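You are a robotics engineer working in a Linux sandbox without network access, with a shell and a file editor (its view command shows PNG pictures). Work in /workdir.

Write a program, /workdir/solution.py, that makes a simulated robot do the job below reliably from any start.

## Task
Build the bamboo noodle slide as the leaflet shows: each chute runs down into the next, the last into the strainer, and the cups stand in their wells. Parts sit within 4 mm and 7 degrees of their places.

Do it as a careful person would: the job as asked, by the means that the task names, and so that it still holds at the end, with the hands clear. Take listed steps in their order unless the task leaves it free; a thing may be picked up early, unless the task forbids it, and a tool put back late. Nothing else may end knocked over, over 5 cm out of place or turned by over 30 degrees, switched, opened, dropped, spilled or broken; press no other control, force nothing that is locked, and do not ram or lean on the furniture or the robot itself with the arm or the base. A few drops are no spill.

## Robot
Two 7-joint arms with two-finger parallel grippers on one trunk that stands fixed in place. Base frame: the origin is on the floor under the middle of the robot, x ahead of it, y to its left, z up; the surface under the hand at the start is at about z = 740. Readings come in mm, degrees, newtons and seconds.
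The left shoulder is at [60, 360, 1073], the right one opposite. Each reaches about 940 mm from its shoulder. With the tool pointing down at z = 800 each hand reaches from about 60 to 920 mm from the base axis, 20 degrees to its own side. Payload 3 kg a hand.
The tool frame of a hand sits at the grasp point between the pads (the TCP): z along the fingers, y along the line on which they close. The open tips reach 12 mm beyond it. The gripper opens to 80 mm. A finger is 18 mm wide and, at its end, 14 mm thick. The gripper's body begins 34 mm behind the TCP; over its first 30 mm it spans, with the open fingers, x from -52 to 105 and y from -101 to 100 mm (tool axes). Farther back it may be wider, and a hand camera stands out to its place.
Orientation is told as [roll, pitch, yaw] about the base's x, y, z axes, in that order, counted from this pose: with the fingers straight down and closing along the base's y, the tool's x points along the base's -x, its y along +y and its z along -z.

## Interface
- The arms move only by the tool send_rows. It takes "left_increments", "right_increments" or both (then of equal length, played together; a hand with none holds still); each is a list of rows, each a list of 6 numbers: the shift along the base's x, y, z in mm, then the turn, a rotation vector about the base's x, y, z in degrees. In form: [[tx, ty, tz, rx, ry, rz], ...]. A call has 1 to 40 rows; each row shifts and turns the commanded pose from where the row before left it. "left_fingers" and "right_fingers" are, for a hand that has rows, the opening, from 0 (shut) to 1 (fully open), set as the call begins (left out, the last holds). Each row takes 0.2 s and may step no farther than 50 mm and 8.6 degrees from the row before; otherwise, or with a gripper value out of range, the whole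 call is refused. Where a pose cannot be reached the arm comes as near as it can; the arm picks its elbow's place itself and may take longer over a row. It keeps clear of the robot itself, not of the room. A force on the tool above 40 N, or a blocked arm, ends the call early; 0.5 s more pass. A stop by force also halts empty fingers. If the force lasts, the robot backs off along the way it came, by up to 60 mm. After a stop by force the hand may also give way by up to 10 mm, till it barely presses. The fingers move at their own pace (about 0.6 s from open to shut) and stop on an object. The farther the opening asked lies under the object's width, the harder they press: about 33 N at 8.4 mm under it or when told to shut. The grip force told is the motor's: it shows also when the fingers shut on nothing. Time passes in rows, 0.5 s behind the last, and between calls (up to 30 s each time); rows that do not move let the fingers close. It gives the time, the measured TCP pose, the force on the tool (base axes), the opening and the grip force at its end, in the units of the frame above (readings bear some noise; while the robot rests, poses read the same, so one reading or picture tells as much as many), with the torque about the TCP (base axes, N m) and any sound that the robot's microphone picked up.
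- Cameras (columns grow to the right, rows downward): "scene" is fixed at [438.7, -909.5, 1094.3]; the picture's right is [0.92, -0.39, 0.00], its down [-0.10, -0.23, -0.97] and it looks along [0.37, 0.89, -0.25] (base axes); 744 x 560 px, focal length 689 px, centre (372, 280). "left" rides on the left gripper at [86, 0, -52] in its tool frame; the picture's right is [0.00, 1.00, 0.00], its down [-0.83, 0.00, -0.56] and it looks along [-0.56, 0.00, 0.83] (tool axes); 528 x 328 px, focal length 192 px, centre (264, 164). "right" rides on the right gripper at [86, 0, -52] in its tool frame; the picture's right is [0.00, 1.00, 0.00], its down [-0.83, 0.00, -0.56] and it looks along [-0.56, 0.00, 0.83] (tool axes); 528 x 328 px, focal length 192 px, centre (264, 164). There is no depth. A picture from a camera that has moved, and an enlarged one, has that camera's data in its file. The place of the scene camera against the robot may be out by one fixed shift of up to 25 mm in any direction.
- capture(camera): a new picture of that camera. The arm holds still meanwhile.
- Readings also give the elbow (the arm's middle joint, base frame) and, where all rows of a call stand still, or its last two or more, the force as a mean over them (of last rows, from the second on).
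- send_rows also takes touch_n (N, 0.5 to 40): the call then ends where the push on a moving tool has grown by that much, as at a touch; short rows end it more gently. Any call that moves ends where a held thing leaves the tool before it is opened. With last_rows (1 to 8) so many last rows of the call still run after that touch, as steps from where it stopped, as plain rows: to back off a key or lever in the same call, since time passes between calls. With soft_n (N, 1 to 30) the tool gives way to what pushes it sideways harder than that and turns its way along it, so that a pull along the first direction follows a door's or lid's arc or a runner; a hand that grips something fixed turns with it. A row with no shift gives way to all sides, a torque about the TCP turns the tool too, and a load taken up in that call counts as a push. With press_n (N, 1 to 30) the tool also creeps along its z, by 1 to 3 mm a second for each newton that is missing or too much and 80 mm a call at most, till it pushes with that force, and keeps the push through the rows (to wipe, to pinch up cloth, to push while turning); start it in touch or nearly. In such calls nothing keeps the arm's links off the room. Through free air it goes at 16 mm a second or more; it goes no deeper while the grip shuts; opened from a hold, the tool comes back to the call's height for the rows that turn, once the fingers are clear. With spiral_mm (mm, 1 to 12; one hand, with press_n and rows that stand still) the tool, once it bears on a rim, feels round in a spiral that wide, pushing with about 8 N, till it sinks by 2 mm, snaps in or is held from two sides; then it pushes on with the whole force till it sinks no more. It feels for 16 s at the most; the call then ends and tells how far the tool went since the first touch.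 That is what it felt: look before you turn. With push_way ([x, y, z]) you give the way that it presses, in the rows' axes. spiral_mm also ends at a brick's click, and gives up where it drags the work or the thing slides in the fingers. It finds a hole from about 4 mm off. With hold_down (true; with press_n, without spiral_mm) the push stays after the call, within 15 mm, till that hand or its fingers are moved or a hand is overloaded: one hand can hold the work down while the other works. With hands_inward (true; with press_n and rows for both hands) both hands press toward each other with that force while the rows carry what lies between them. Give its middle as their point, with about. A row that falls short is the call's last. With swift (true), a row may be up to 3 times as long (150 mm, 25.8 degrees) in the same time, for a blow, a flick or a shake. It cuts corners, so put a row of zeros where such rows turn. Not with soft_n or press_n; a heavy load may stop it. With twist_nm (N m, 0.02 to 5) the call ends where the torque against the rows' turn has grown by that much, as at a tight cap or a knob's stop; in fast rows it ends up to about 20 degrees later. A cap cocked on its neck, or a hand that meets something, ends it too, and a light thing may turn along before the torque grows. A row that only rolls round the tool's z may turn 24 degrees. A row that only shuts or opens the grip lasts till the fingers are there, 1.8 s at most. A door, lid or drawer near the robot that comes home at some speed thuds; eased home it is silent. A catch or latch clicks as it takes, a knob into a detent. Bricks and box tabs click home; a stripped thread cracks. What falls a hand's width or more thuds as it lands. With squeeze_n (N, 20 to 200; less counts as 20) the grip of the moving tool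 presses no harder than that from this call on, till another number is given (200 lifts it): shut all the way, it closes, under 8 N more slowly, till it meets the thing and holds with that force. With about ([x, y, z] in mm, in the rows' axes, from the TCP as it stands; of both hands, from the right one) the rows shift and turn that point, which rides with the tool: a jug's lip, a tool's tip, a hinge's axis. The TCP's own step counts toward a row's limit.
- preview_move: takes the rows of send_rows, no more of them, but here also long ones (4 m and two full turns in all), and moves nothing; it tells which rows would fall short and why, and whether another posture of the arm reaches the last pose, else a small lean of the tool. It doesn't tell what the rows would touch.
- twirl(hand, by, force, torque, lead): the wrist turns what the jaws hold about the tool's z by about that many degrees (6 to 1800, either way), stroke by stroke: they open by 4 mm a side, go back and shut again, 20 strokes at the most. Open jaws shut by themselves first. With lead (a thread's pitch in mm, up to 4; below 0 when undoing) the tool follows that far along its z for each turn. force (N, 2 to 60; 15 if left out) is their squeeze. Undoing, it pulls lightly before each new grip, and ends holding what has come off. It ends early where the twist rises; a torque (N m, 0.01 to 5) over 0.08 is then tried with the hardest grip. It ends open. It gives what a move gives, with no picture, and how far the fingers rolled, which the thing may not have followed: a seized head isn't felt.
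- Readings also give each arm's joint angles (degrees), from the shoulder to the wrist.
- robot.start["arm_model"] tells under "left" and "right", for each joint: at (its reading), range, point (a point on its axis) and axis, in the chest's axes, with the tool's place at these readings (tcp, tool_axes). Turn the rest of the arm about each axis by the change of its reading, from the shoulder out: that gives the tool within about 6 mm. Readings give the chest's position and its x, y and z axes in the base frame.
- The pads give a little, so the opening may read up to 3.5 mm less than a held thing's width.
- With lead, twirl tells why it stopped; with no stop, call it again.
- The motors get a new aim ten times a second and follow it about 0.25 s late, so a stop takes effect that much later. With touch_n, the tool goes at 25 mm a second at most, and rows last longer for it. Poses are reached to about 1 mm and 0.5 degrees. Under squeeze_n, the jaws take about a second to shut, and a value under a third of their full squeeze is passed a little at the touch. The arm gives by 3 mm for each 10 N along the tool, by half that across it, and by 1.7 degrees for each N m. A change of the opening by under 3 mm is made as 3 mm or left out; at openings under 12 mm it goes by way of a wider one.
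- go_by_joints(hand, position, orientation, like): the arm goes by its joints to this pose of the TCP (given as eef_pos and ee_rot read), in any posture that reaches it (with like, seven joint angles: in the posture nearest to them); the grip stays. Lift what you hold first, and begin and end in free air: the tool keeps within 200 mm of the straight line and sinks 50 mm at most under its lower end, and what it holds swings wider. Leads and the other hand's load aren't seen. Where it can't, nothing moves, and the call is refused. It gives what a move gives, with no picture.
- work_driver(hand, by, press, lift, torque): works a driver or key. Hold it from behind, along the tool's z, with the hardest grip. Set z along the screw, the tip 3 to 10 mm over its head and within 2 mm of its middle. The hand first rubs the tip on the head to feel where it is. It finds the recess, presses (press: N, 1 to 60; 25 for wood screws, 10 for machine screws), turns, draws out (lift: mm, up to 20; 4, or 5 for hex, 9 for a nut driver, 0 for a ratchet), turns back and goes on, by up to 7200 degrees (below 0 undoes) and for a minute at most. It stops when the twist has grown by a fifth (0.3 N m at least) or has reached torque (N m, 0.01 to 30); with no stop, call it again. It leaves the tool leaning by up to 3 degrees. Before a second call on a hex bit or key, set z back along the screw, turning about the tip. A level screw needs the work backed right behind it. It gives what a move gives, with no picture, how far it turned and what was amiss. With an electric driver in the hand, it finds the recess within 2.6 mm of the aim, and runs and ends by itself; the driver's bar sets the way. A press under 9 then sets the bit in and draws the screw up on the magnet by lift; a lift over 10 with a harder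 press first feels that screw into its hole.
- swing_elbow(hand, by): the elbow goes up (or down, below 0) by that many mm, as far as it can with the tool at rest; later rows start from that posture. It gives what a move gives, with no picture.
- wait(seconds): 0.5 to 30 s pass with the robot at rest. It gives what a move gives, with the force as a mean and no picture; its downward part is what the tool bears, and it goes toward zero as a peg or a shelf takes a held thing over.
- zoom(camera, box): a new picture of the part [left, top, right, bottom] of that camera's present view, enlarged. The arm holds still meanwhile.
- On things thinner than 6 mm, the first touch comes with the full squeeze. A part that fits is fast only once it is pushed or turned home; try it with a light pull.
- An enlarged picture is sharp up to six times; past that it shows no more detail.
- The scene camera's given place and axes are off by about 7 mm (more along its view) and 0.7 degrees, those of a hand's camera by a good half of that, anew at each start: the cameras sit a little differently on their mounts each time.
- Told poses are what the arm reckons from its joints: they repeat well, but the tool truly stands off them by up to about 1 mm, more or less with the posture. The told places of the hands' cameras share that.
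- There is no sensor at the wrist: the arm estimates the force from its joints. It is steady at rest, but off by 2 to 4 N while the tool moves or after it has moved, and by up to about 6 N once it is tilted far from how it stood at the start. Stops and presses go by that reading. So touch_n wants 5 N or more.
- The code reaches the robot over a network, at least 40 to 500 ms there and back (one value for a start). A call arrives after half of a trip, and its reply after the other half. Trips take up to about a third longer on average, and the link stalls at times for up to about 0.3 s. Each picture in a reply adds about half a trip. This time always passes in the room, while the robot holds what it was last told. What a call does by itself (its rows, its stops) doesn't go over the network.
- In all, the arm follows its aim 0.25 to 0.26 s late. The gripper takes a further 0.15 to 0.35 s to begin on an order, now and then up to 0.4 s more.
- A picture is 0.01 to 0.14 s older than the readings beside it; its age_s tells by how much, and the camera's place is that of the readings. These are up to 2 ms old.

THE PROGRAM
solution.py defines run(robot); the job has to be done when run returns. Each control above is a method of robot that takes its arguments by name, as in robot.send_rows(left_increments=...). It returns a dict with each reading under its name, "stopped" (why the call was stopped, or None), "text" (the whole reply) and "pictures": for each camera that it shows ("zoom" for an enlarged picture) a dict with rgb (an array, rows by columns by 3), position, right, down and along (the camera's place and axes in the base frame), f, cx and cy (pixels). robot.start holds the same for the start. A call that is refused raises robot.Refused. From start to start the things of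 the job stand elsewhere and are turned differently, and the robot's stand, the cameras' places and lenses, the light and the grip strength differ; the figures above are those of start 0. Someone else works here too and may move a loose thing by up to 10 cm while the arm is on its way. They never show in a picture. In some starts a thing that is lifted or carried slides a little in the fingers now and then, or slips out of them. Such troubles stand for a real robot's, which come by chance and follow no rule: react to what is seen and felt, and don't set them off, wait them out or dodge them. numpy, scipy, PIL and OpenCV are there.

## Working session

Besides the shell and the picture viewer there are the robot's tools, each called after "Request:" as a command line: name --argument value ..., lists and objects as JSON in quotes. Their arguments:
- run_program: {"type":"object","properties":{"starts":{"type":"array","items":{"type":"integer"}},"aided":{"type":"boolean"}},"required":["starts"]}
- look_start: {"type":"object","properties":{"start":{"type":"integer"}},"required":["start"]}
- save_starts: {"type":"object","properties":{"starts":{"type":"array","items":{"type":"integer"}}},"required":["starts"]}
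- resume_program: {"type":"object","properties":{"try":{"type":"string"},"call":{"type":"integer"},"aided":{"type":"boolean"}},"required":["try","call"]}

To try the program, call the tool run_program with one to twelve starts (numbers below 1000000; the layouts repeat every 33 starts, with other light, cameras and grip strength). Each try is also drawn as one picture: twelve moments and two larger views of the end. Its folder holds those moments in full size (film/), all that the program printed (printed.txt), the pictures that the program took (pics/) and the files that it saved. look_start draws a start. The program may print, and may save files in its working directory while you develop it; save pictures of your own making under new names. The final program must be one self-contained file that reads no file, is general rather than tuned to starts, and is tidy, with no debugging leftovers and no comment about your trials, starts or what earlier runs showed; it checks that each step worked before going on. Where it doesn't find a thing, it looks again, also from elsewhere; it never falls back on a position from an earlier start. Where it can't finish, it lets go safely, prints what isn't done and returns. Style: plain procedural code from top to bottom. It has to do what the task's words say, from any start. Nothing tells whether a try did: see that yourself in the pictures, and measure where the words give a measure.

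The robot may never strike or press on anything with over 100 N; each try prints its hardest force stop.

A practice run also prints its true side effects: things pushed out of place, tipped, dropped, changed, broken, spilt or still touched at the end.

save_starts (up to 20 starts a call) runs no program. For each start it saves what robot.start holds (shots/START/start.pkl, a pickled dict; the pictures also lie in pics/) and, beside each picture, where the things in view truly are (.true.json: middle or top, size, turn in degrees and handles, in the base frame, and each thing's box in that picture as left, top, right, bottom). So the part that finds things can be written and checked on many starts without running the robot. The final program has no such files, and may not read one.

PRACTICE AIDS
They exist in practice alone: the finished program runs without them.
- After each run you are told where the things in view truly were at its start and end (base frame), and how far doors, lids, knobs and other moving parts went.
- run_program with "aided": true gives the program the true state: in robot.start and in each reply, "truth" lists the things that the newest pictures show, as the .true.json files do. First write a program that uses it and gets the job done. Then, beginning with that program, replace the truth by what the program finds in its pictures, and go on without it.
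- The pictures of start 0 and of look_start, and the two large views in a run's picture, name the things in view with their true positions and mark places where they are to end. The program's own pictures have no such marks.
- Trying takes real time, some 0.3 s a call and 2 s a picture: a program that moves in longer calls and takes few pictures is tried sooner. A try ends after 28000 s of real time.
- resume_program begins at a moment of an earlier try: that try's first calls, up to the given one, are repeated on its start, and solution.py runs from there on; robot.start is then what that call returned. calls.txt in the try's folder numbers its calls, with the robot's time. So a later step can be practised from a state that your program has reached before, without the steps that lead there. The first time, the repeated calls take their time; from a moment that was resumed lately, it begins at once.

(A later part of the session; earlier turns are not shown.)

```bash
            thing["failed"].append((hand, grip))
            return False
        set_fingers(hand, grip["opening"])
        fresh, expected = look(hand, skin_of(thing)), thing["pose"]
        views += fresh
        fit_loose(thing, views, 0.05)
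        share, count = support(thing, fresh, present())
        if share < 0.4 and count > 30 or tool is None and not is_borne_out(thing, views):
            thing.update(pose=expected, lost=True)
        if not check_map(fresh) or thing["lost"]:
            identify(fresh, area_round(middle_of(thing), 250), False)
            return False
    return True


def take(move):
    """Goes to the part, grips it and lifts it clear."""
    hand, thing, grip = move["hand"], move["thing"], move["grip"]
    if not approach(move):
        return False
    tool = thing["pose"] @ grip["tool"]
    if strain(hand, tool, 718) == np.inf or room(hand, tool, grip["opening"], surroundings(thing)) < 1:
        return False
    if not is_at(hand, backed(tool, STANDOFF), 4, 4) and not travel(hand, backed(tool, STANDOFF)):
        return False
    if feel_to(hand, backed(tool, STANDOFF - 12), tool, (0, 0, 0), 5, 9) and is_at(hand, tool, 3, 2):
        set_fingers(hand, 0)
        thing["hold"] = inverse(tool_now(hand)) @ thing["pose"]
        if abs(opening_now(hand) - grip["width"]) < max(2.2, 0.12 * grip["width"]):
            return glide(hand, raised(world["aims"][hand], HOVER + 8), 8) or is_holding(hand)
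        thing.pop("hold")
        set_fingers(hand, grip["opening"])
    thing["failed"].append((hand, grip))
    glide(hand, backed(tool, STANDOFF), 9)
    return False


def measure_held(move):
    """Measures how the part sits in the fingers, and in the same pictures where the assembly is."""
    hand, thing = move["hand"], move["thing"]
    tool = tool_now(hand)
    thing["pose"] = tool @ thing["hold"]
    views = look(hand, carry(thing["pose"], drum(45, -HOVER, 45, 0)) if move["step"] else skin_of(thing))
    leeway = PINCHED if move["grip"]["width"] < 10 else CLASPED
    groups = [([thing], tool, leeway)] + ([assembly()] if move["step"] else [])
    if move["step"] and MODELS[thing["kind"]]["symmetry"]:
        views += look(other_hand(hand), carry(thing["pose"], drum(70, -60, 70, 60)), whole=False)
    spans = (3, 3, 2, 1.5, 1, 1, 0.7, 0.7)
    adjust(groups, views, present(), spans, SHAKE)
    share = support(thing, views, present())[0]
    if share < 0.6:
        first, sliding = thing["pose"], leeway * (3, 1, 4, 2, 3, 2)
        thing["pose"] = polish(thing["kind"], first, tool, sliding, views[:1], world["table"], (6, 5, 3, 2, 1.5, 1), 1500)[0]
        adjust(groups, views, present(), spans, SHAKE)
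        if support(thing, views, present())[0] < share + 0.05:
            thing["pose"] = first
    share = support(thing, views, present())[0]
    check_map(views[:1])
    unshake = views[0]["told"] @ inverse(nudged(views[0]["told"], views[0]["shake"]))
    for member in (member for group in groups for member in group[0]):
        member["pose"] = unshake @ member["pose"]
    thing["hold"] = inverse(tool) @ thing["pose"]
    return share > 0.35


def line_up(move, offset):
    """Brings the held part over its goal by sight. Gives the tool's pose with the part at home, or None."""
    hand, thing, name = move["hand"], move["thing"], move["step"]
    for _ in range(4):
        if not is_holding(hand) or not measure_held(move) and name or name and not is_done(STEPS[name]["base"]):
            return None
        goal = nearest_like(seat_of(name), thing) if name else move["goal"]
        tool = nudged(goal, np.r_[offset[:2], 0, 0, 0, offset[2]]) @ inverse(thing["hold"])
        if strain(hand, tool, 718) == np.inf or room(hand, tool, opening_now(hand), surroundings(thing)) < 0:
            return None
        if is_at(hand, raised(tool, HOVER), 5, 1.8 + abs(offset[2])):
            break
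        glide(hand, raised(tool, HOVER), 8)
    return tool


def put(move):
    """Carries the held part over its goal, lines it up and lowers it by touch. True if it went home."""
    hand, thing = move["hand"], move["thing"]
    if not travel(hand, raised(move["goal"], HOVER) @ inverse(thing["hold"]), thing):
        return False
    for offset in TRIES if move["step"] else TRIES[:2]:
        tool = line_up(move, offset)
        if tool is None:
            return False
        feel_to(hand, raised(tool, PEG + 5), raised(tool, -4), thing["hold"][:3, 3], 2.2, 7)
        if not is_holding(hand):
            return False
        if tool_now(hand)[2, 3] - tool[2, 3] < 3.5:
            return True
        glide(hand, raised(tool, HOVER), 6)
    return False


def set_down(move, origin):
    """Puts a part that cannot be placed as it is held back on the table; failing that, where it came from."""
    hand, thing, tried = move["hand"], move["thing"], 0
    spots_ = [origin] * is_standing(dict(pose=origin)) + free_spots(thing, np.eye(4))[:200]
    yaws = range(0, 360, 45) if MODELS[thing["kind"]]["symmetry"] < 360 else [0]
    for goal in (spot @ upright(0, 0, 0, yaw) for spot in spots_ for yaw in yaws):
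        if tried < 4 and is_holding(hand):
            if access(hand, goal @ inverse(thing["hold"]), move["grip"]["opening"], surroundings(thing)) < 5:
                tried += 1
                if put(dict(move, goal=goal, step=None)):
                    return
    tool = origin @ move["grip"]["tool"]
    if is_holding(hand) and travel(hand, raised(tool, HOVER + 8), thing):
        glide(hand, raised(tool, -5), 3, touch_n=6)


def carry_out(move):
    """Makes one move: takes a part, puts it into its place or onto the table, lets go and looks at it."""
    hand, thing = move["hand"], move["thing"]
    if take(move):
        origin = thing["pose"]
        thing["moves"] += 1
        if not put(move) and is_holding(hand):
            thing["failed"].append((hand, move["grip"]))
            set_down(move, origin)
            move = dict(move, step=None)
    if "hold" not in thing:
        return
    thing["pose"] = tool_now(hand) @ thing.pop("hold")
    if not is_holding(hand):
        thing.update(pose=np.eye(4), lost=True)
        return
    set_fingers(hand, move["grip"]["opening"])
    glide(hand, backed(world["aims"][hand], STANDOFF), 9)
    views = look(hand, skin_of(thing))
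    if move["step"]:
        thing["lost"] = not check_seat(move["step"], thing, views)
    else:
        fit_loose(thing, views, 0.05)
        thing["lost"] = not is_borne_out(thing, views)
    check_map(views)


def install(name):
    """Works on one step of the leaflet until its part is in place or no way is left."""
    for _ in range(16):
        if world["doubt"] or any(not thing["sought"] for thing in missing()):
            search(world["hand"])
            for thing in missing():
                thing["sought"] = True
        move = next_move(name) if is_done(STEPS[name]["base"]) and not is_done(name) else dict(cost=np.inf)
        if move["cost"] == np.inf:
            return
        world["hand"] = move["hand"]
        park(other_hand(move["hand"]))
        if is_contorted(move["hand"]):
            park(move["hand"])
        carry_out(move)


def inspect():
    """Takes both hands away and checks the slide from both sides."""
    for hand in HANDS:
        park(hand)
    for hand in HANDS if not world["board"]["lost"] else ():
        views = look(hand, np.vstack([skin_of(thing) for thing in assembly()[0]]), whole=False)
        if views:
            adjust([assembly()], views, present(), (4, 3, 2, 1.5, 1), SHAKE)
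            check_map(views)


def begin(robot):
    """Sets up an empty map, learns where the cameras sit on the hands, and raises the hands."""
    chest, board = np.array(robot.start["chest position"]), new_thing("board", np.eye(4), True)
    things = [new_thing(kind, np.eye(4), True) for kind, count in dict(PARTS, leaflet=1).items() for _ in range(count)]
    world.update(robot=robot, reading=robot.start, things=[board] + things, board=board, table=740.0, doubt=False,
                 shoulders={hand: chest + robot.start["arm_model"][hand]["point"][0] for hand in HANDS},
                 cameras={}, aims={}, hand="left")
    for hand in HANDS:
        camera = view_of(robot.start["pictures"][hand], np.zeros(6), np.zeros(6), [])
        world["cameras"][hand] = dict(camera, told=inverse(tool_now(hand)) @ camera["told"])
        world["aims"][hand] = tool_now(hand)
    for hand in HANDS:
        glide(hand, raised(world["aims"][hand], max(0, 1090 - world["aims"][hand][2, 3])), 30)


def run(robot):
    begin(robot)
    if survey() or survey():
        for _ in range(3):
            for name in STEPS:
                install(name)
            inspect()
            if all(is_done(name) for name in STEPS):
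                break
            for thing in missing():
                thing["sought"] = False
    undone = [name for name in STEPS if not is_done(name)]
    print("Not done: " + ", ".join(undone) if undone else "The noodle slide is built.")
E
sed -i 's/            if world\["board"\] is not None:/            if True:/' src/d_plan.py && python3 - <<'E'
p='/workdir/src/d_plan.py'; s=open(p).read()
old=s[s.index('            least = min(least, corners[:, 2].min() - world["table"])'):s.index('    return least\n\n\ndef room')]
new='''            local = carry(inverse(world["board"]["pose"]), corners)
            least = min(least, corners[:, 2].min() - world["table"], (np.abs(local) - (190, 98.5, BOARD_TOP)).max(1).min())
'''
s=s.replace(old,new); open(p,'w').write(s)
E
cat > t5.py <<'E'
from lib import *
LEAF={1:(1008,-246,-3),2:(1002,-248,-2),4:(887,-231,-2),5:(973,-354,10),6:(1000,-280,1),7:(985,-313,-3),8:(984,-274,-8),9:(898,-290,-3),10:(950,-301,1),11:(915,-272,0),12:(927,-322,9),14:(916,-331,2)}
def setup(s):
    T=[new_thing(t['kind'],t['pose']) for t in true_things(s)]
    far=max(t['pose'][0,3] for t in T if t['kind']=='chute')
    x,y,w=LEAF.get(s,(max(far+65,925),-300,0)); T.append(new_thing('leaflet',upright(x,y,740,w)))
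    world.update(things=T,table=740.,board=[t for t in T if t['kind']=='board'][0],shoulders={h:np.array([60,360*SIDE[h],1073.]) for h in HANDS})
    world['board']['step']='board'
def simulate(event=None,limit=4):
    out=[]; at=dict(PARKING); n=0
    for name,st in STEPS.items():
        if event: event(name,out)
        for k in range(16):
            if is_done(name): break
            m=next_move(name) if is_done(st['base']) else dict(cost=np.inf)
            if m['cost']==np.inf: out.append(name+' FAIL'); break
            th,h,g=m['thing'],m['hand'],m['grip']; o=other_hand(h)
            if at[o] is not PARKING[o] and route(o,at[o],PARKING[o],60,surroundings(),None)[0] is None: out.append('NOPARK')
            at[o]=PARKING[o]
            so=backed(th['pose']@g['tool'],STANDOFF)
            ov=[raised(backed(so, back), rise) for rise in (90, 60, 130, 180) for back in (0, 40)]
            ov=[tool for tool in ov if strain(h, tool) < np.inf and room(h, tool, 70, surroundings()) > 8][:1]
            P=[at[h]]+ov+[so]; ms=[route(h,a,b,g['opening'],surroundings(),None)[1] for a,b in zip(P,P[1:])]
            ms.append(route(h,raised(th['pose']@g['tool'],HOVER+8),raised(m['goal']@g['tool'],HOVER),g['width'],surroundings(th),(th['kind'],inverse(g['tool'])))[1])
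            lean=np.degrees(np.arccos(min(1,-g['tool'][2,2])))
            if m['cost']>limit or min(ms)<6 or not ov or (not m['step'] and (th['kind']!=st['kind'] or not is_standing(th))):
                out.append('%s%s %s %.1f w%d l%d%s%s'%(name,'' if m['step'] else '[%s%s>%d,%d%s]'%(th['kind'],'' if is_standing(th) else '~',*m['goal'][:2,3],'~'*int(lean_of(m['goal'])>30)),h[0],m['cost'],g['width'],lean,' M%s'%ms if min(ms)<6 else '','' if ov else ' NOOV'))
            if min(ms)==0: th['failed'].append((h,g)); continue
            at[h]=backed(m['goal']@g['tool'],STANDOFF); n+=1
            th['pose']=m['goal']; th['moves']+=1; th['step']=m['step']
        else: out.append(name+' FAIL16')
    return n,out
if __name__=='__main__':
  for s in map(int,sys.argv[1:]):
    setup(s); t0=time.time(); n,out=simulate()
    print(s,'%ds %dmv'%(time.time()-t0,n),'; '.join(out),flush=True)
E
(python3 t5.py 2 11 0 1 3 4 5 6 7 8 > /tmp/a.txt 2>&1 &  python3 t5.py 9 10 12 13 14 15 16 17 18 19 > /tmp/b.txt 2>&1; wait); cat /tmp/a.txt /tmp/b.txt
```

```text
2 33s 19mv chute 2[chute>600,105] r 12.5 w4 l44
11 40s 19mv post 1[post 3>600,35] l 0.0 w33 l0; post 1[post 1>600,175] l 4.1 w33 l12 M[26, 2.5, 2.5]
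0 30s 18mv chute 4[chute>600,175] r 5.7 w4 l23; chute 4 l 4.8 w4 l31
1 22s 16mv post 1 l 4.5 w33 l12; post 3 l 4.0 w33 l51; chute 3 r 6.0 w4 l24
3 16s 15mv chute 3 r 4.5 w43 l23
4 22s 17mv 
5 24s 18mv post 1[post 1>600,-35] l 4.6 w33 l12; chute 4[chute>600,35] r 4.1 w43 l12
6 28s 17mv post 1 l 6.1 w33 l23
7 22s 16mv post 1 l 4.2 w33 l23; chute 3 r 5.6 w4 l24
8 25s 18mv post 1[post 2>600,35] l 0.1 w33 l0; post 1 l 4.5 w33 l12; chute 4[chute>600,0] r 4.6 w43 l0
9 19s 16mv 
10 21s 16mv post 2 l 4.3 w33 l43; post 3 l 4.3 w33 l51; chute 4 r 5.4 w4 l27
12 24s 17mv post 3 l 5.2 w33 l51; chute 4[chute>600,35] r 4.1 w43 l0
13 26s 17mv post 1 l 6.0 w33 l34
14 32s 17mv post 2[post 2>600,-35] l 4.3 w33 l12; chute 3 r 5.6 w4 l24
15 26s 18mv chute 4[chute>600,210] r 4.9 w4 l19
16 24s 18mv post 2[post 4>600,-35] l 0.1 w33 l0; chute 4[chute>600,35] r 4.9 w43 l0
17 26s 18mv post 2[post 4>600,-35] l 0.0 w33 l0
18 18s 16mv 
19 17s 15mv chute 3 r 4.9 w4 l24
```

```bash
cd /workdir; ls; wc -l src/*.py; cat build.sh
```

```text
__pycache__
brief.py
build.sh
ex
geo_x.npy
geofit.py
keep
lay.py
lib.py
montage.py
pics
pmodels.py
runs
shots
showlog.py
solution.py
src
start0
t1.py
t10.py
t11.py
t2.py
t3.py
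t4.py
t5.py
t6.py
t7.py
t8.py
t9.py
tri.py
tries.py
   11 src/0_head.py
  126 src/a_geom.py
  224 src/b_models.py
  274 src/c_vision.py
  403 src/d_plan.py
  601 src/e_act.py
   81 src/z_debug.py
 1720 total
#!/bin/bash
# build.sh [debug [extra.py]]
cd /workdir
if [ "$1" = debug ]; then cat src/[0-9a-z]*.py $2 > solution.py; else cat src/[0-9a-y]*.py > solution.py; fi
python3 -m py_compile solution.py && wc -l solution.py
```

```bash
cd /workdir; cat src/0_head.py src/a_geom.py src/b_models.py
```

```text
"""Builds the bamboo noodle slide with two arms and their hand cameras.

The parts are found by fitting their edges to the pictures. Each one is taken with a grip that is
planned against reach and collisions, measured again in the fingers above its place, lowered by
touch and checked. Lengths are in mm, angles in degrees, poses are 4 x 4 matrices in the base frame.
"""
import cv2
import numpy as np
from scipy.spatial import ConvexHull
from scipy.spatial.transform import Rotation

ANY, BRIGHT, DARK, GREEN, RED, BLUE, WARM = range(7)
TINTS = np.array([[0, 0, 0], [0.33, 0.33, 0.33], [-0.33, -0.33, -0.33], [-0.3, 1, -0.7],
                  [1, -0.5, -0.5], [-0.7, -0.3, 1], [1, 0, -1]], np.float32)


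# ---------------------------------------------------------------- poses and shapes

def turn(vector):
    """Rotation matrix of a rotation vector in degrees."""
    return Rotation.from_rotvec(np.radians(np.asarray(vector, float))).as_matrix()


def turn_of(matrix):
    return np.degrees(Rotation.from_matrix(matrix[:3, :3]).as_rotvec())


def frame(place=(0, 0, 0), axes=None):
    pose = np.eye(4)
    pose[:3, 3] = place
    if axes is not None:
        pose[:3, :3] = axes
    return pose


def upright(x, y, z, yaw=0.0):
    return frame((x, y, z), turn((0, 0, yaw)))


def inverse(pose):
    return frame(-pose[:3, :3].T @ pose[:3, 3], pose[:3, :3].T)


def carry(pose, points):
    return np.asarray(points, float) @ pose[:3, :3].T + pose[:3, 3]


def shifted(pose, shift):
    return frame(pose[:3, 3] + shift, pose[:3, :3])


def nudged(pose, step):
    """The pose shifted by step[:3] and turned about its own origin by step[3:]."""
    return frame(pose[:3, 3] + step[:3], turn(step[3:]) @ pose[:3, :3])


def difference(pose, origin):
    return np.r_[pose[:3, 3] - origin[:3, 3], turn_of(pose[:3, :3] @ origin[:3, :3].T)]


def yaw_of(pose):
    return np.degrees(np.arctan2(pose[1, 0], pose[0, 0]))


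def lean_of(pose):
    return np.degrees(np.arccos(np.clip(pose[2, 2], -1, 1)))


def unit(vectors):
    vectors = np.asarray(vectors, float)
    return vectors / np.maximum(np.linalg.norm(vectors, axis=-1, keepdims=True), 1e-9)


def ring(radius, z, count=24, first=0.0, last=360.0):
    angles = np.radians(np.linspace(first, last, count, endpoint=last - first < 360))
    return np.c_[radius * np.cos(angles), radius * np.sin(angles), np.full(count, float(z))]


def rectangle(half_x, half_y, z):
    return np.array([[half_x, half_y, z], [-half_x, half_y, z], [-half_x, -half_y, z], [half_x, -half_y, z]], float)


def block(xs, ys, zs):
    return np.array([[x, y, z] for x in xs for y in ys for z in zs], float)


def solid(*corners):
    """A convex body, kept as its corners and its bounding planes."""
    corners = np.vstack(corners)
    hull = ConvexHull(corners)
    planes = hull.equations[np.unique(hull.equations.round(3), axis=0, return_index=True)[1]]
    corners = corners[hull.vertices]
    middle = (corners.min(0) + corners.max(0)) / 2
    return dict(corners=corners, planes=planes, middle=middle, radius=np.linalg.norm(corners - middle, axis=1).max())


def line(a, b, count, tint=ANY, toward=(0, 0, 0), margin=0.08):
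    """Edge samples: rows of point, direction, a way into the face beside it, and that face's tint."""
    a, b = np.asarray(a, float), np.asarray(b, float)
    share = np.linspace(margin, 1 - margin, count)[:, None]
    return np.c_[a + share * (b - a), np.tile(np.r_[unit(b - a), toward, tint], (count, 1))]


def outline(corners, count, tint=ANY, margin=0.2):
    return np.vstack([line(a, b, count, tint, unit(corners.mean(0) - (a + b) / 2), margin)
                      for a, b in zip(corners, np.roll(corners, -1, 0))])


def circle(radius, z, count, tint=ANY, outward=0.0, upward=0.0, first=0.0, last=360.0):
    points = ring(radius, z, count, first, last)
    along = unit(np.cross((0, 0, 1), points))
    return np.c_[points, along, outward * np.cross(along, (0, 0, 1)) + (0, 0, upward), np.full(count, tint)]


def placed(pose, edges):
    axes = pose[:3, :3].T
    return np.c_[carry(pose, edges[:, :3]), edges[:, 3:6] @ axes, edges[:, 6:9] @ axes, edges[:, 9]]


def barrel(r0, z0, r1, z1, count, tint=ANY, pose=None, half=False):
    """A round wall, whose outline depends on where it is seen from."""
    return dict(r0=r0, z0=z0, r1=r1, z1=z1, count=count, tint=tint, half=half,
                pose=np.eye(4) if pose is None else pose)


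def barrel_edges(wall, eye):
    eye = carry(inverse(wall["pose"]), eye)
    radius = wall["r0"] + (wall["r1"] - wall["r0"]) * (eye[2] - wall["z0"]) / (wall["z1"] - wall["z0"])
    ratio = radius / max(np.hypot(eye[0], eye[1]), 1e-6)
    edges, seen = [], []
    for side in (1, -1):
        angle = np.arctan2(eye[1], eye[0]) + side * np.arccos(np.clip(ratio, -1, 1))
        c, s = np.cos(angle), np.sin(angle)
        edges.append(line((wall["r0"] * c, wall["r0"] * s, wall["z0"]), (wall["r1"] * c, wall["r1"] * s, wall["z1"]),
                          wall["count"], wall["tint"], (-c, -s, 0)))
        seen += [abs(ratio) < 0.95 and not (wall["half"] and c < 0.12)] * wall["count"]
    return placed(wall["pose"], np.vstack(edges)), np.array(seen)


# ---------------------------------------------------------------- the kit

PEG = 16.0
POSTS = {"post %d" % (k + 1): 58.0 + 43.0 * k for k in range(5)}
BOARD_TOP = 22.0
WELL_FLOOR = 14.0
PEG_PLACES = [(99.0, -56.4), (144.0, 15.6), (67.0, 63.7), (-53.0, 63.7), (-153.0, 63.7)]
TUB_WELL = (4.0, -42.3)
CUP_WELLS = [(-83.0, -60.3), (-118.0, -0.3), (-152.0, -60.3)]
TROUGH = frame((0, 0, 41.4), turn((0, 97, 0)))
PIPE = frame((0, 0, 36.2), turn((0, 100.4, 0)))


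def shell(r0, z0, r1, z1, first=0.0, last=360.0):
    """Points about 6 mm apart on a round wall."""
    steps = int(np.hypot(r1 - r0, z1 - z0) / 6) + 2
    return np.vstack([ring(r, z, int(r * np.radians(last - first) / 6) + 3, first, last)
                      for r, z in zip(np.linspace(r0, r1, steps), np.linspace(z0, z1, steps))])


def drum(r0, z0, r1, z1):
    return np.vstack([ring(r0, z0, 20), ring(r1, z1, 20)])


def spots(points, tint):
    return np.c_[points, np.full(len(points), tint)]


def peg_shape(z):
    foot, shoulder, top = rectangle(7.5, 7.5, z), rectangle(7.5, 7.5, z + 13), rectangle(5.5, 5.5, z + PEG)
    edges = [outline(foot, 3), outline(shoulder, 3), outline(top, 3, BRIGHT)]
    edges += [line(a, b, 3, margin=0.2) for a, b in zip(foot, shoulder)]
    return np.vstack(edges), np.vstack([foot, shoulder, top])


def resting(skin, middle, down):
    """The pose of a part that rests at the origin with this direction of its own pointing down."""
    axes = turn((0, 180, 0))
    if down[:2] != (0, 0):
        axes = turn(unit(np.cross(down, (0, 0, -1))) * np.degrees(np.arccos(-unit(down)[2])))
    return frame(np.r_[-(axes @ middle)[:2], -(skin @ axes[2]).min()], axes)


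def model(edges, walls, bodies, skin, colours, symmetry, flanks=None, downs=()):
    """What is known of a part: its edges, round walls, convex bodies, surface points, coloured spots when
    it stands and when it has fallen, the turn that leaves it the same, and the ways it can lie."""
    edges, skin = np.vstack(edges), np.vstack(skin)
    middle = (skin.min(0) + skin.max(0)) / 2
    tinted = edges[edges[:, 9] != ANY]
    marks = [np.c_[tinted, np.zeros(len(tinted))][::max(1, len(tinted) // 40)]]
    for wall, side in ((wall, side) for wall in walls for side in (1, -1) if wall["tint"] != ANY):
        axis = line((0, 0, wall["z0"]), (0, 0, wall["z1"]), wall["count"] // 2, wall["tint"])
        marks.append(np.c_[placed(wall["pose"], axis), side * np.linspace(wall["r0"], wall["r1"], len(axis))])
    return dict(edges=edges, walls=walls, solids=[solid(body) for body in bodies], skin=skin, marks=np.vstack(marks),
                spots=np.vstack(colours), flanks=np.vstack(flanks or colours), symmetry=symmetry, middle=middle,
                radius=np.linalg.norm(skin - middle, axis=1).max(), rests=[resting(skin, middle, d) for d in downs])


def board_model():
    top, bottom = rectangle(190, 98.5, BOARD_TOP), rectangle(190, 98.5, 0)
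    peg_edges, peg_body = peg_shape(BOARD_TOP)
    pegs = [frame((u, v, 0)) for u, v in PEG_PLACES]
    edges = [outline(top, 24, WARM, 0.03), placed(frame((*TUB_WELL, 0)), circle(47.2, BOARD_TOP, 48, BRIGHT, 1))]
    edges += [placed(frame((u, v, 0)), circle(23.5, BOARD_TOP, 24, BRIGHT, 1)) for u, v in CUP_WELLS]
    edges += [placed(peg, peg_edges) for peg in pegs]
    peg_bodies = [carry(peg, peg_body) for peg in pegs]
    return model(edges, [], [np.vstack([top, bottom])] + peg_bodies,
                 [outline(top, 40, margin=0)[:, :3], bottom] + peg_bodies,
                 [spots(block((-165, -80, 0, 80, 165), (-75, 30, 80), [BOARD_TOP]), WARM)], 360)


def post_model(height):
    z = height - PEG
    peg_edges, peg_body = peg_shape(z)
    return model([peg_edges, circle(16.8, 0, 32, GREEN, 0, 1), circle(15.4, z, 32, BRIGHT, -1)],
                 [barrel(16.8, 0, 16.8, z, 16, GREEN)], [drum(16.8, 0, 16.8, z), peg_body],
                 [shell(17, 0, 17, z), peg_body],
                 [spots(block([0], [0], np.linspace(4, max(z - 40, 6), 5)), GREEN),
                  spots(block([0], [0], (z, z + 8, z + 14)), BRIGHT)], 90,
                 [spots(block([0], [0], np.linspace(4, z - 5, 7)), GREEN), spots(block([0], [0], (z + 7, z + 12)), BRIGHT)],
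                 [(1, 0, 0)])


def cup_model():
    return model([circle(27, 47.4, 40, BRIGHT, -1), circle(24.35, 47.4, 40, BRIGHT, 1), circle(21, 0, 24),
                  circle(22.5, 11.7, 24, BLUE, 0, 1), circle(25.7, 36.9, 24, BLUE, 0, -1)],
                 [barrel(21, 0, 22.5, 11.7, 2), barrel(22.5, 11.7, 25.7, 36.9, 6, BLUE), barrel(25.7, 36.9, 27, 47.4, 2)],
                 [drum(21, 0, 27, 47.4)], [shell(21, 0, 27, 47.8)],
                 [spots(ring(25.7, 47.4, 8), BRIGHT), spots(ring(33, 47.4, 6), DARK)], 0,
                 [spots(ring(22, 24, 8), BLUE), spots(ring(22, 44, 4), BRIGHT)], [(1, 0, -0.126), (0, 0, 1)])


def tub_model():
    return model([circle(49.2, 43.9, 48, BRIGHT, -1), circle(45.5, 43.9, 48, BRIGHT, 1), circle(45.1, 0, 40, WARM, 0, 1)],
                 [barrel(45.1, 0, 49.2, 43.9, 8, WARM)], [drum(45.1, 0, 49.2, 43.9)], [shell(45.1, 0, 49.2, 43.9)],
                 [spots(ring(47.3, 43.9, 10), BRIGHT), spots(ring(56, 43.9, 6), DARK)], 0)


def strainer_model():
    return model([circle(49.5, 34.7, 48, RED, -1), circle(38.9, 34.7, 48, BRIGHT, 1), circle(33.5, 0, 32, RED, 0, 1)],
                 [barrel(33.5, 0, 39.9, 32.7, 8, RED), barrel(8, 39, 8, 48, 4)],
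                 [drum(33.5, 0, 39.9, 32.7), drum(49.5, 32.7, 49.5, 34.7), drum(8, 38, 8, 50)],
                 [shell(33.5, 0, 39.9, 32.7), shell(40, 34.7, 49.5, 34.7), shell(8, 38, 8, 50)],
                 [spots(ring(44, 34.7, 10), RED)], 0)


def chute_model():
    outer, inner, back, front, wall = 22.1, 18.2, -69.75, 70.4, 4.1
    edges = [line((0, -outer, back), (0, outer, back), 8, BRIGHT, (0, 0, 1)),
             line((0, -inner, back + wall), (0, inner, back + wall), 8, BRIGHT, (0, 0, -1)),
             circle(outer, back, 12, WARM, -1, 0, -80, 80), circle(outer, front, 12, ANY, 0, 0, -80, 80),
             circle(inner, front, 12, BRIGHT, 0, -1, -80, 80)]
    for side in (1, -1):
        edges += [line((0, side * outer, back), (0, side * outer, front), 16, BRIGHT, (0, -side, 0), 0.04),
                  line((0, side * inner, back + wall), (0, side * inner, front), 16, BRIGHT, (0, side, 0), 0.04)]
    trough = np.vstack([ring(outer, back, 11, -90, 90), ring(outer, front, 11, -90, 90)])
    return model([placed(TROUGH, np.vstack(edges)), circle(16.8, 0, 24, GREEN, 0, 1)],
                 [barrel(outer, back, outer, front, 14, GREEN, TROUGH, True), barrel(16.8, 0, 16.8, 20, 5, GREEN)],
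                 [carry(TROUGH, trough), drum(16.8, 0, 16.8, 22)],
                 [carry(TROUGH, shell(outer, back, outer, front, -90, 90)), shell(16.8, 0, 16.8, 20),
                  carry(TROUGH, block([0], (-12, 0, 12), [back]))],
                 [spots(carry(TROUGH, block([0], (-17, 17), (-60, -20, 20, 60))), BRIGHT),
                  spots(carry(TROUGH, block([0], (-29, 29), (-50, 0, 50))), DARK)], 360,
                 [spots(carry(TROUGH, block([16], [0], np.linspace(-62, 62, 6))), GREEN),
                  spots(block((-9, 9), [0], (4, 12)), GREEN)],
                 [(-0.015, 1, -0.126), (-0.015, -1, -0.126), (0.122, 0, 0.993)])


def spout_model():
    return model([circle(26, 66.2, 40, BRIGHT, -1), circle(22.3, 66.2, 40, BRIGHT, 1), circle(26, 21.7, 32, GREEN, 0, 1),
                  circle(16.8, 0, 24, GREEN, 0, 1), placed(PIPE, circle(6.2, 54, 12, BRIGHT, 0, -1))]
                 + [placed(PIPE, line((0, y, 30), (0, y, 54), 8, BRIGHT, (0, -y, 0))) for y in (-6.2, 6.2)],
                 [barrel(26, 21.7, 26, 66.2, 8, GREEN), barrel(16.8, 0, 16.8, 21.7, 4, GREEN),
                  barrel(6.2, 28, 6.2, 54, 8, BRIGHT, PIPE)],
                 [drum(26, 21.7, 26, 66.2), drum(16.8, 0, 16.8, 21.7), carry(PIPE, drum(5.8, 20, 5.8, 54))],
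                 [shell(26, 21.7, 26, 66.2), shell(16.8, 0, 16.8, 21.7), carry(PIPE, shell(6.2, 26, 6.2, 54))],
                 [spots(ring(24.2, 66.2, 6), BRIGHT), spots(carry(PIPE, block([0], [0], (40, 48))), BRIGHT),
                  spots(block([0], [0], (5, 20)), GREEN)], 360,
                 [spots(np.vstack([ring(18, 28, 4), ring(18, 52, 4), [(0, 0, 5)]]), GREEN),
                  spots(carry(PIPE, block([0], [0], (40, 48))), BRIGHT)],
                 [(0.37, 0.93, 0), (0.37, -0.93, 0), (-1, 0, 0), (0, 0, 1)])


def leaflet_model():
    card = frame(axes=turn((0, 30, 0)))
    corners = carry(card, [(0, 210, 0), (0, 210, 297), (0, -210, 297), (0, -210, 0)])
    return model([outline(corners, 16, BRIGHT, 0.04)], [], [np.vstack([corners, block([170], (-200, 200), [0])])],
                 [carry(card, block([0], np.linspace(-210, 210, 22), np.linspace(0, 297, 16)))],
                 [spots(carry(card, block([0], (-200, 0, 100, 200), (8, 110, 200))), BRIGHT),
                  spots(carry(card, block([0], (-190, -100), (20, 80))), WARM),
                  spots(block([-14], (-180, -60, 60, 180), [0]), DARK)], 360)


MODELS = dict(board=board_model(), leaflet=leaflet_model(), cup=cup_model(), tub=tub_model(), strainer=strainer_model(),
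              chute=chute_model(), spout=spout_model(), **{name: post_model(POSTS[name]) for name in POSTS})


# ---------------------------------------------------------------- the hand

HANDS = ("left", "right")
SIDE = dict(left=1, right=-1)
DOWN = np.diag([-1.0, 1.0, -1.0])
PALM = solid(block((-20, 20), (-97, 97), [-34]), block((-24, 24), (-101, 101), [-44]),
             block((-32, 32), (-103, 103), (-100, -150)))
HAND = [PALM, solid(block((-53, -20), (-20, 20), (-44, -86))),
        solid(block((68, 106), (-17, 17), (-42, -82)), block([28], (-8, 8), (-85, -108))),
        solid(ring(50, -105, 10), ring(52, -295, 10))]
FINGERS = {}


def fingers_at(opening):
    """The two fingers in the tool frame, each as a tip and a shank."""
    half = round(opening) / 2
    if half not in FINGERS:
        tip = block((-9, 9), (half, half + 14), (-7, 12))
        shank = np.vstack([block((-9, 9), (half + 7, half + 15), [2]),
                           block((-10.5, 10.5), (half + 10, half + 27), (-22, -34))])
        FINGERS[half] = [solid(body * (1, side, 1)) for body in (tip, shank) for side in (1, -1)]
    return FINGERS[half]


def grip_family(spot, pitch, width, opening, cost, headings=range(0, 360, 15), flips=(0,), short=0):
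    """One way to hold a part, at each heading round its axis: the tool's pose in the part's frame."""
    hand = [frame(axes=turn((0, pitch, 0)) @ turn((0, 0, flip)) @ DOWN) @ frame((0, 0, -short)) for flip in flips]
    cost += min(abs(pitch) / 40, 1.3) ** 2
    return [[dict(tool=upright(0, 0, 0, heading) @ spot @ tool, heading=heading, width=width, opening=opening, cost=cost)
             for heading in headings] for tool in hand]


def all_grips():
    """Grips from above for parts that stand, then grips from the side and from below for fallen ones."""
    grips = {kind: [] for kind in MODELS}
    for pitch in (0, 12, -12, 24, -24, 34, -34, 44, -44, 52, -52):
        short = 4 * (abs(pitch) > 40)
        for kind, height in POSTS.items():
            low_camera = max(0, -pitch - 12) / 40
            grips[kind] += grip_family(frame((0, 0, height - PEG - 12 - short / 2)), pitch, 33.4, 45, low_camera, short=short)
        grips["spout"] += grip_family(frame((0, 0, 54 - short / 2)), pitch, 51.8, 64, 0, short=short)
        grips["cup"] += grip_family(frame((0, 0, 38 - 1.5 * short)), pitch, 51.8 - short / 2, 64, short / 4, short=short)
        grips["chute"] += grip_family(frame((0, 67.3, 48.7), turn((7, 0, 0))), pitch, 4.1, 16, 3.5, [90], (0, 180))
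        if abs(pitch) < 50:
            for roll in (0, 11, -11):
                across = frame((0, 0, 36.5), turn((roll, 0, 0)))
                grips["chute"] += grip_family(across, pitch, 43.2, 56, abs(roll) / 10, [0], (0, 180))
            for side, roll in ((1, 20), (-1, 20), (1, 28), (-1, 28)):
                wall = TROUGH @ frame(axes=turn((0, -90, 0)) @ turn((-side * roll, 0, 0))) @ frame((0, side * 20.15, 7))
                grips["chute"] += grip_family(wall, pitch - 7, 4.6, 16, 1.5, [0], (0, 180))
        if abs(pitch) < 40:
            wall = frame((0, 46.4, 34), turn((-5.4, 0, 0)))
            grips["tub"] += grip_family(wall, pitch, 4.2, 18, 0, np.arange(0, 360, 22.5), (0, 180))
            grips["strainer"] += grip_family(frame((0, 0, 44)), pitch, 15, 28, 0)
    for pitch in (sign * angle for angle in (66, 90, 112, 128, 138) for sign in (1, -1)):
        for kind, height in POSTS.items():
            for z in {min(20, height / 3), (height - PEG) / 2, max(height - 40, height / 3)}:
                grips[kind] += grip_family(frame((0, 0, z)), pitch, 33.4, 45, abs(z / height - 0.45), (0, 180), short=3)
        grips["cup"] += grip_family(frame((0, 0, 20)), pitch, 47.5, 62, 0, range(0, 360, 30), short=3)
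        grips["spout"] += grip_family(frame((0, 0, 8)), pitch, 33.4, 45, 0, short=2)
        grips["chute"] += grip_family(frame((0, 0, 4)), pitch, 33.4, 45, 0, [90], (0, 180), short=3)
    return grips


GRIPS = all_grips()
```

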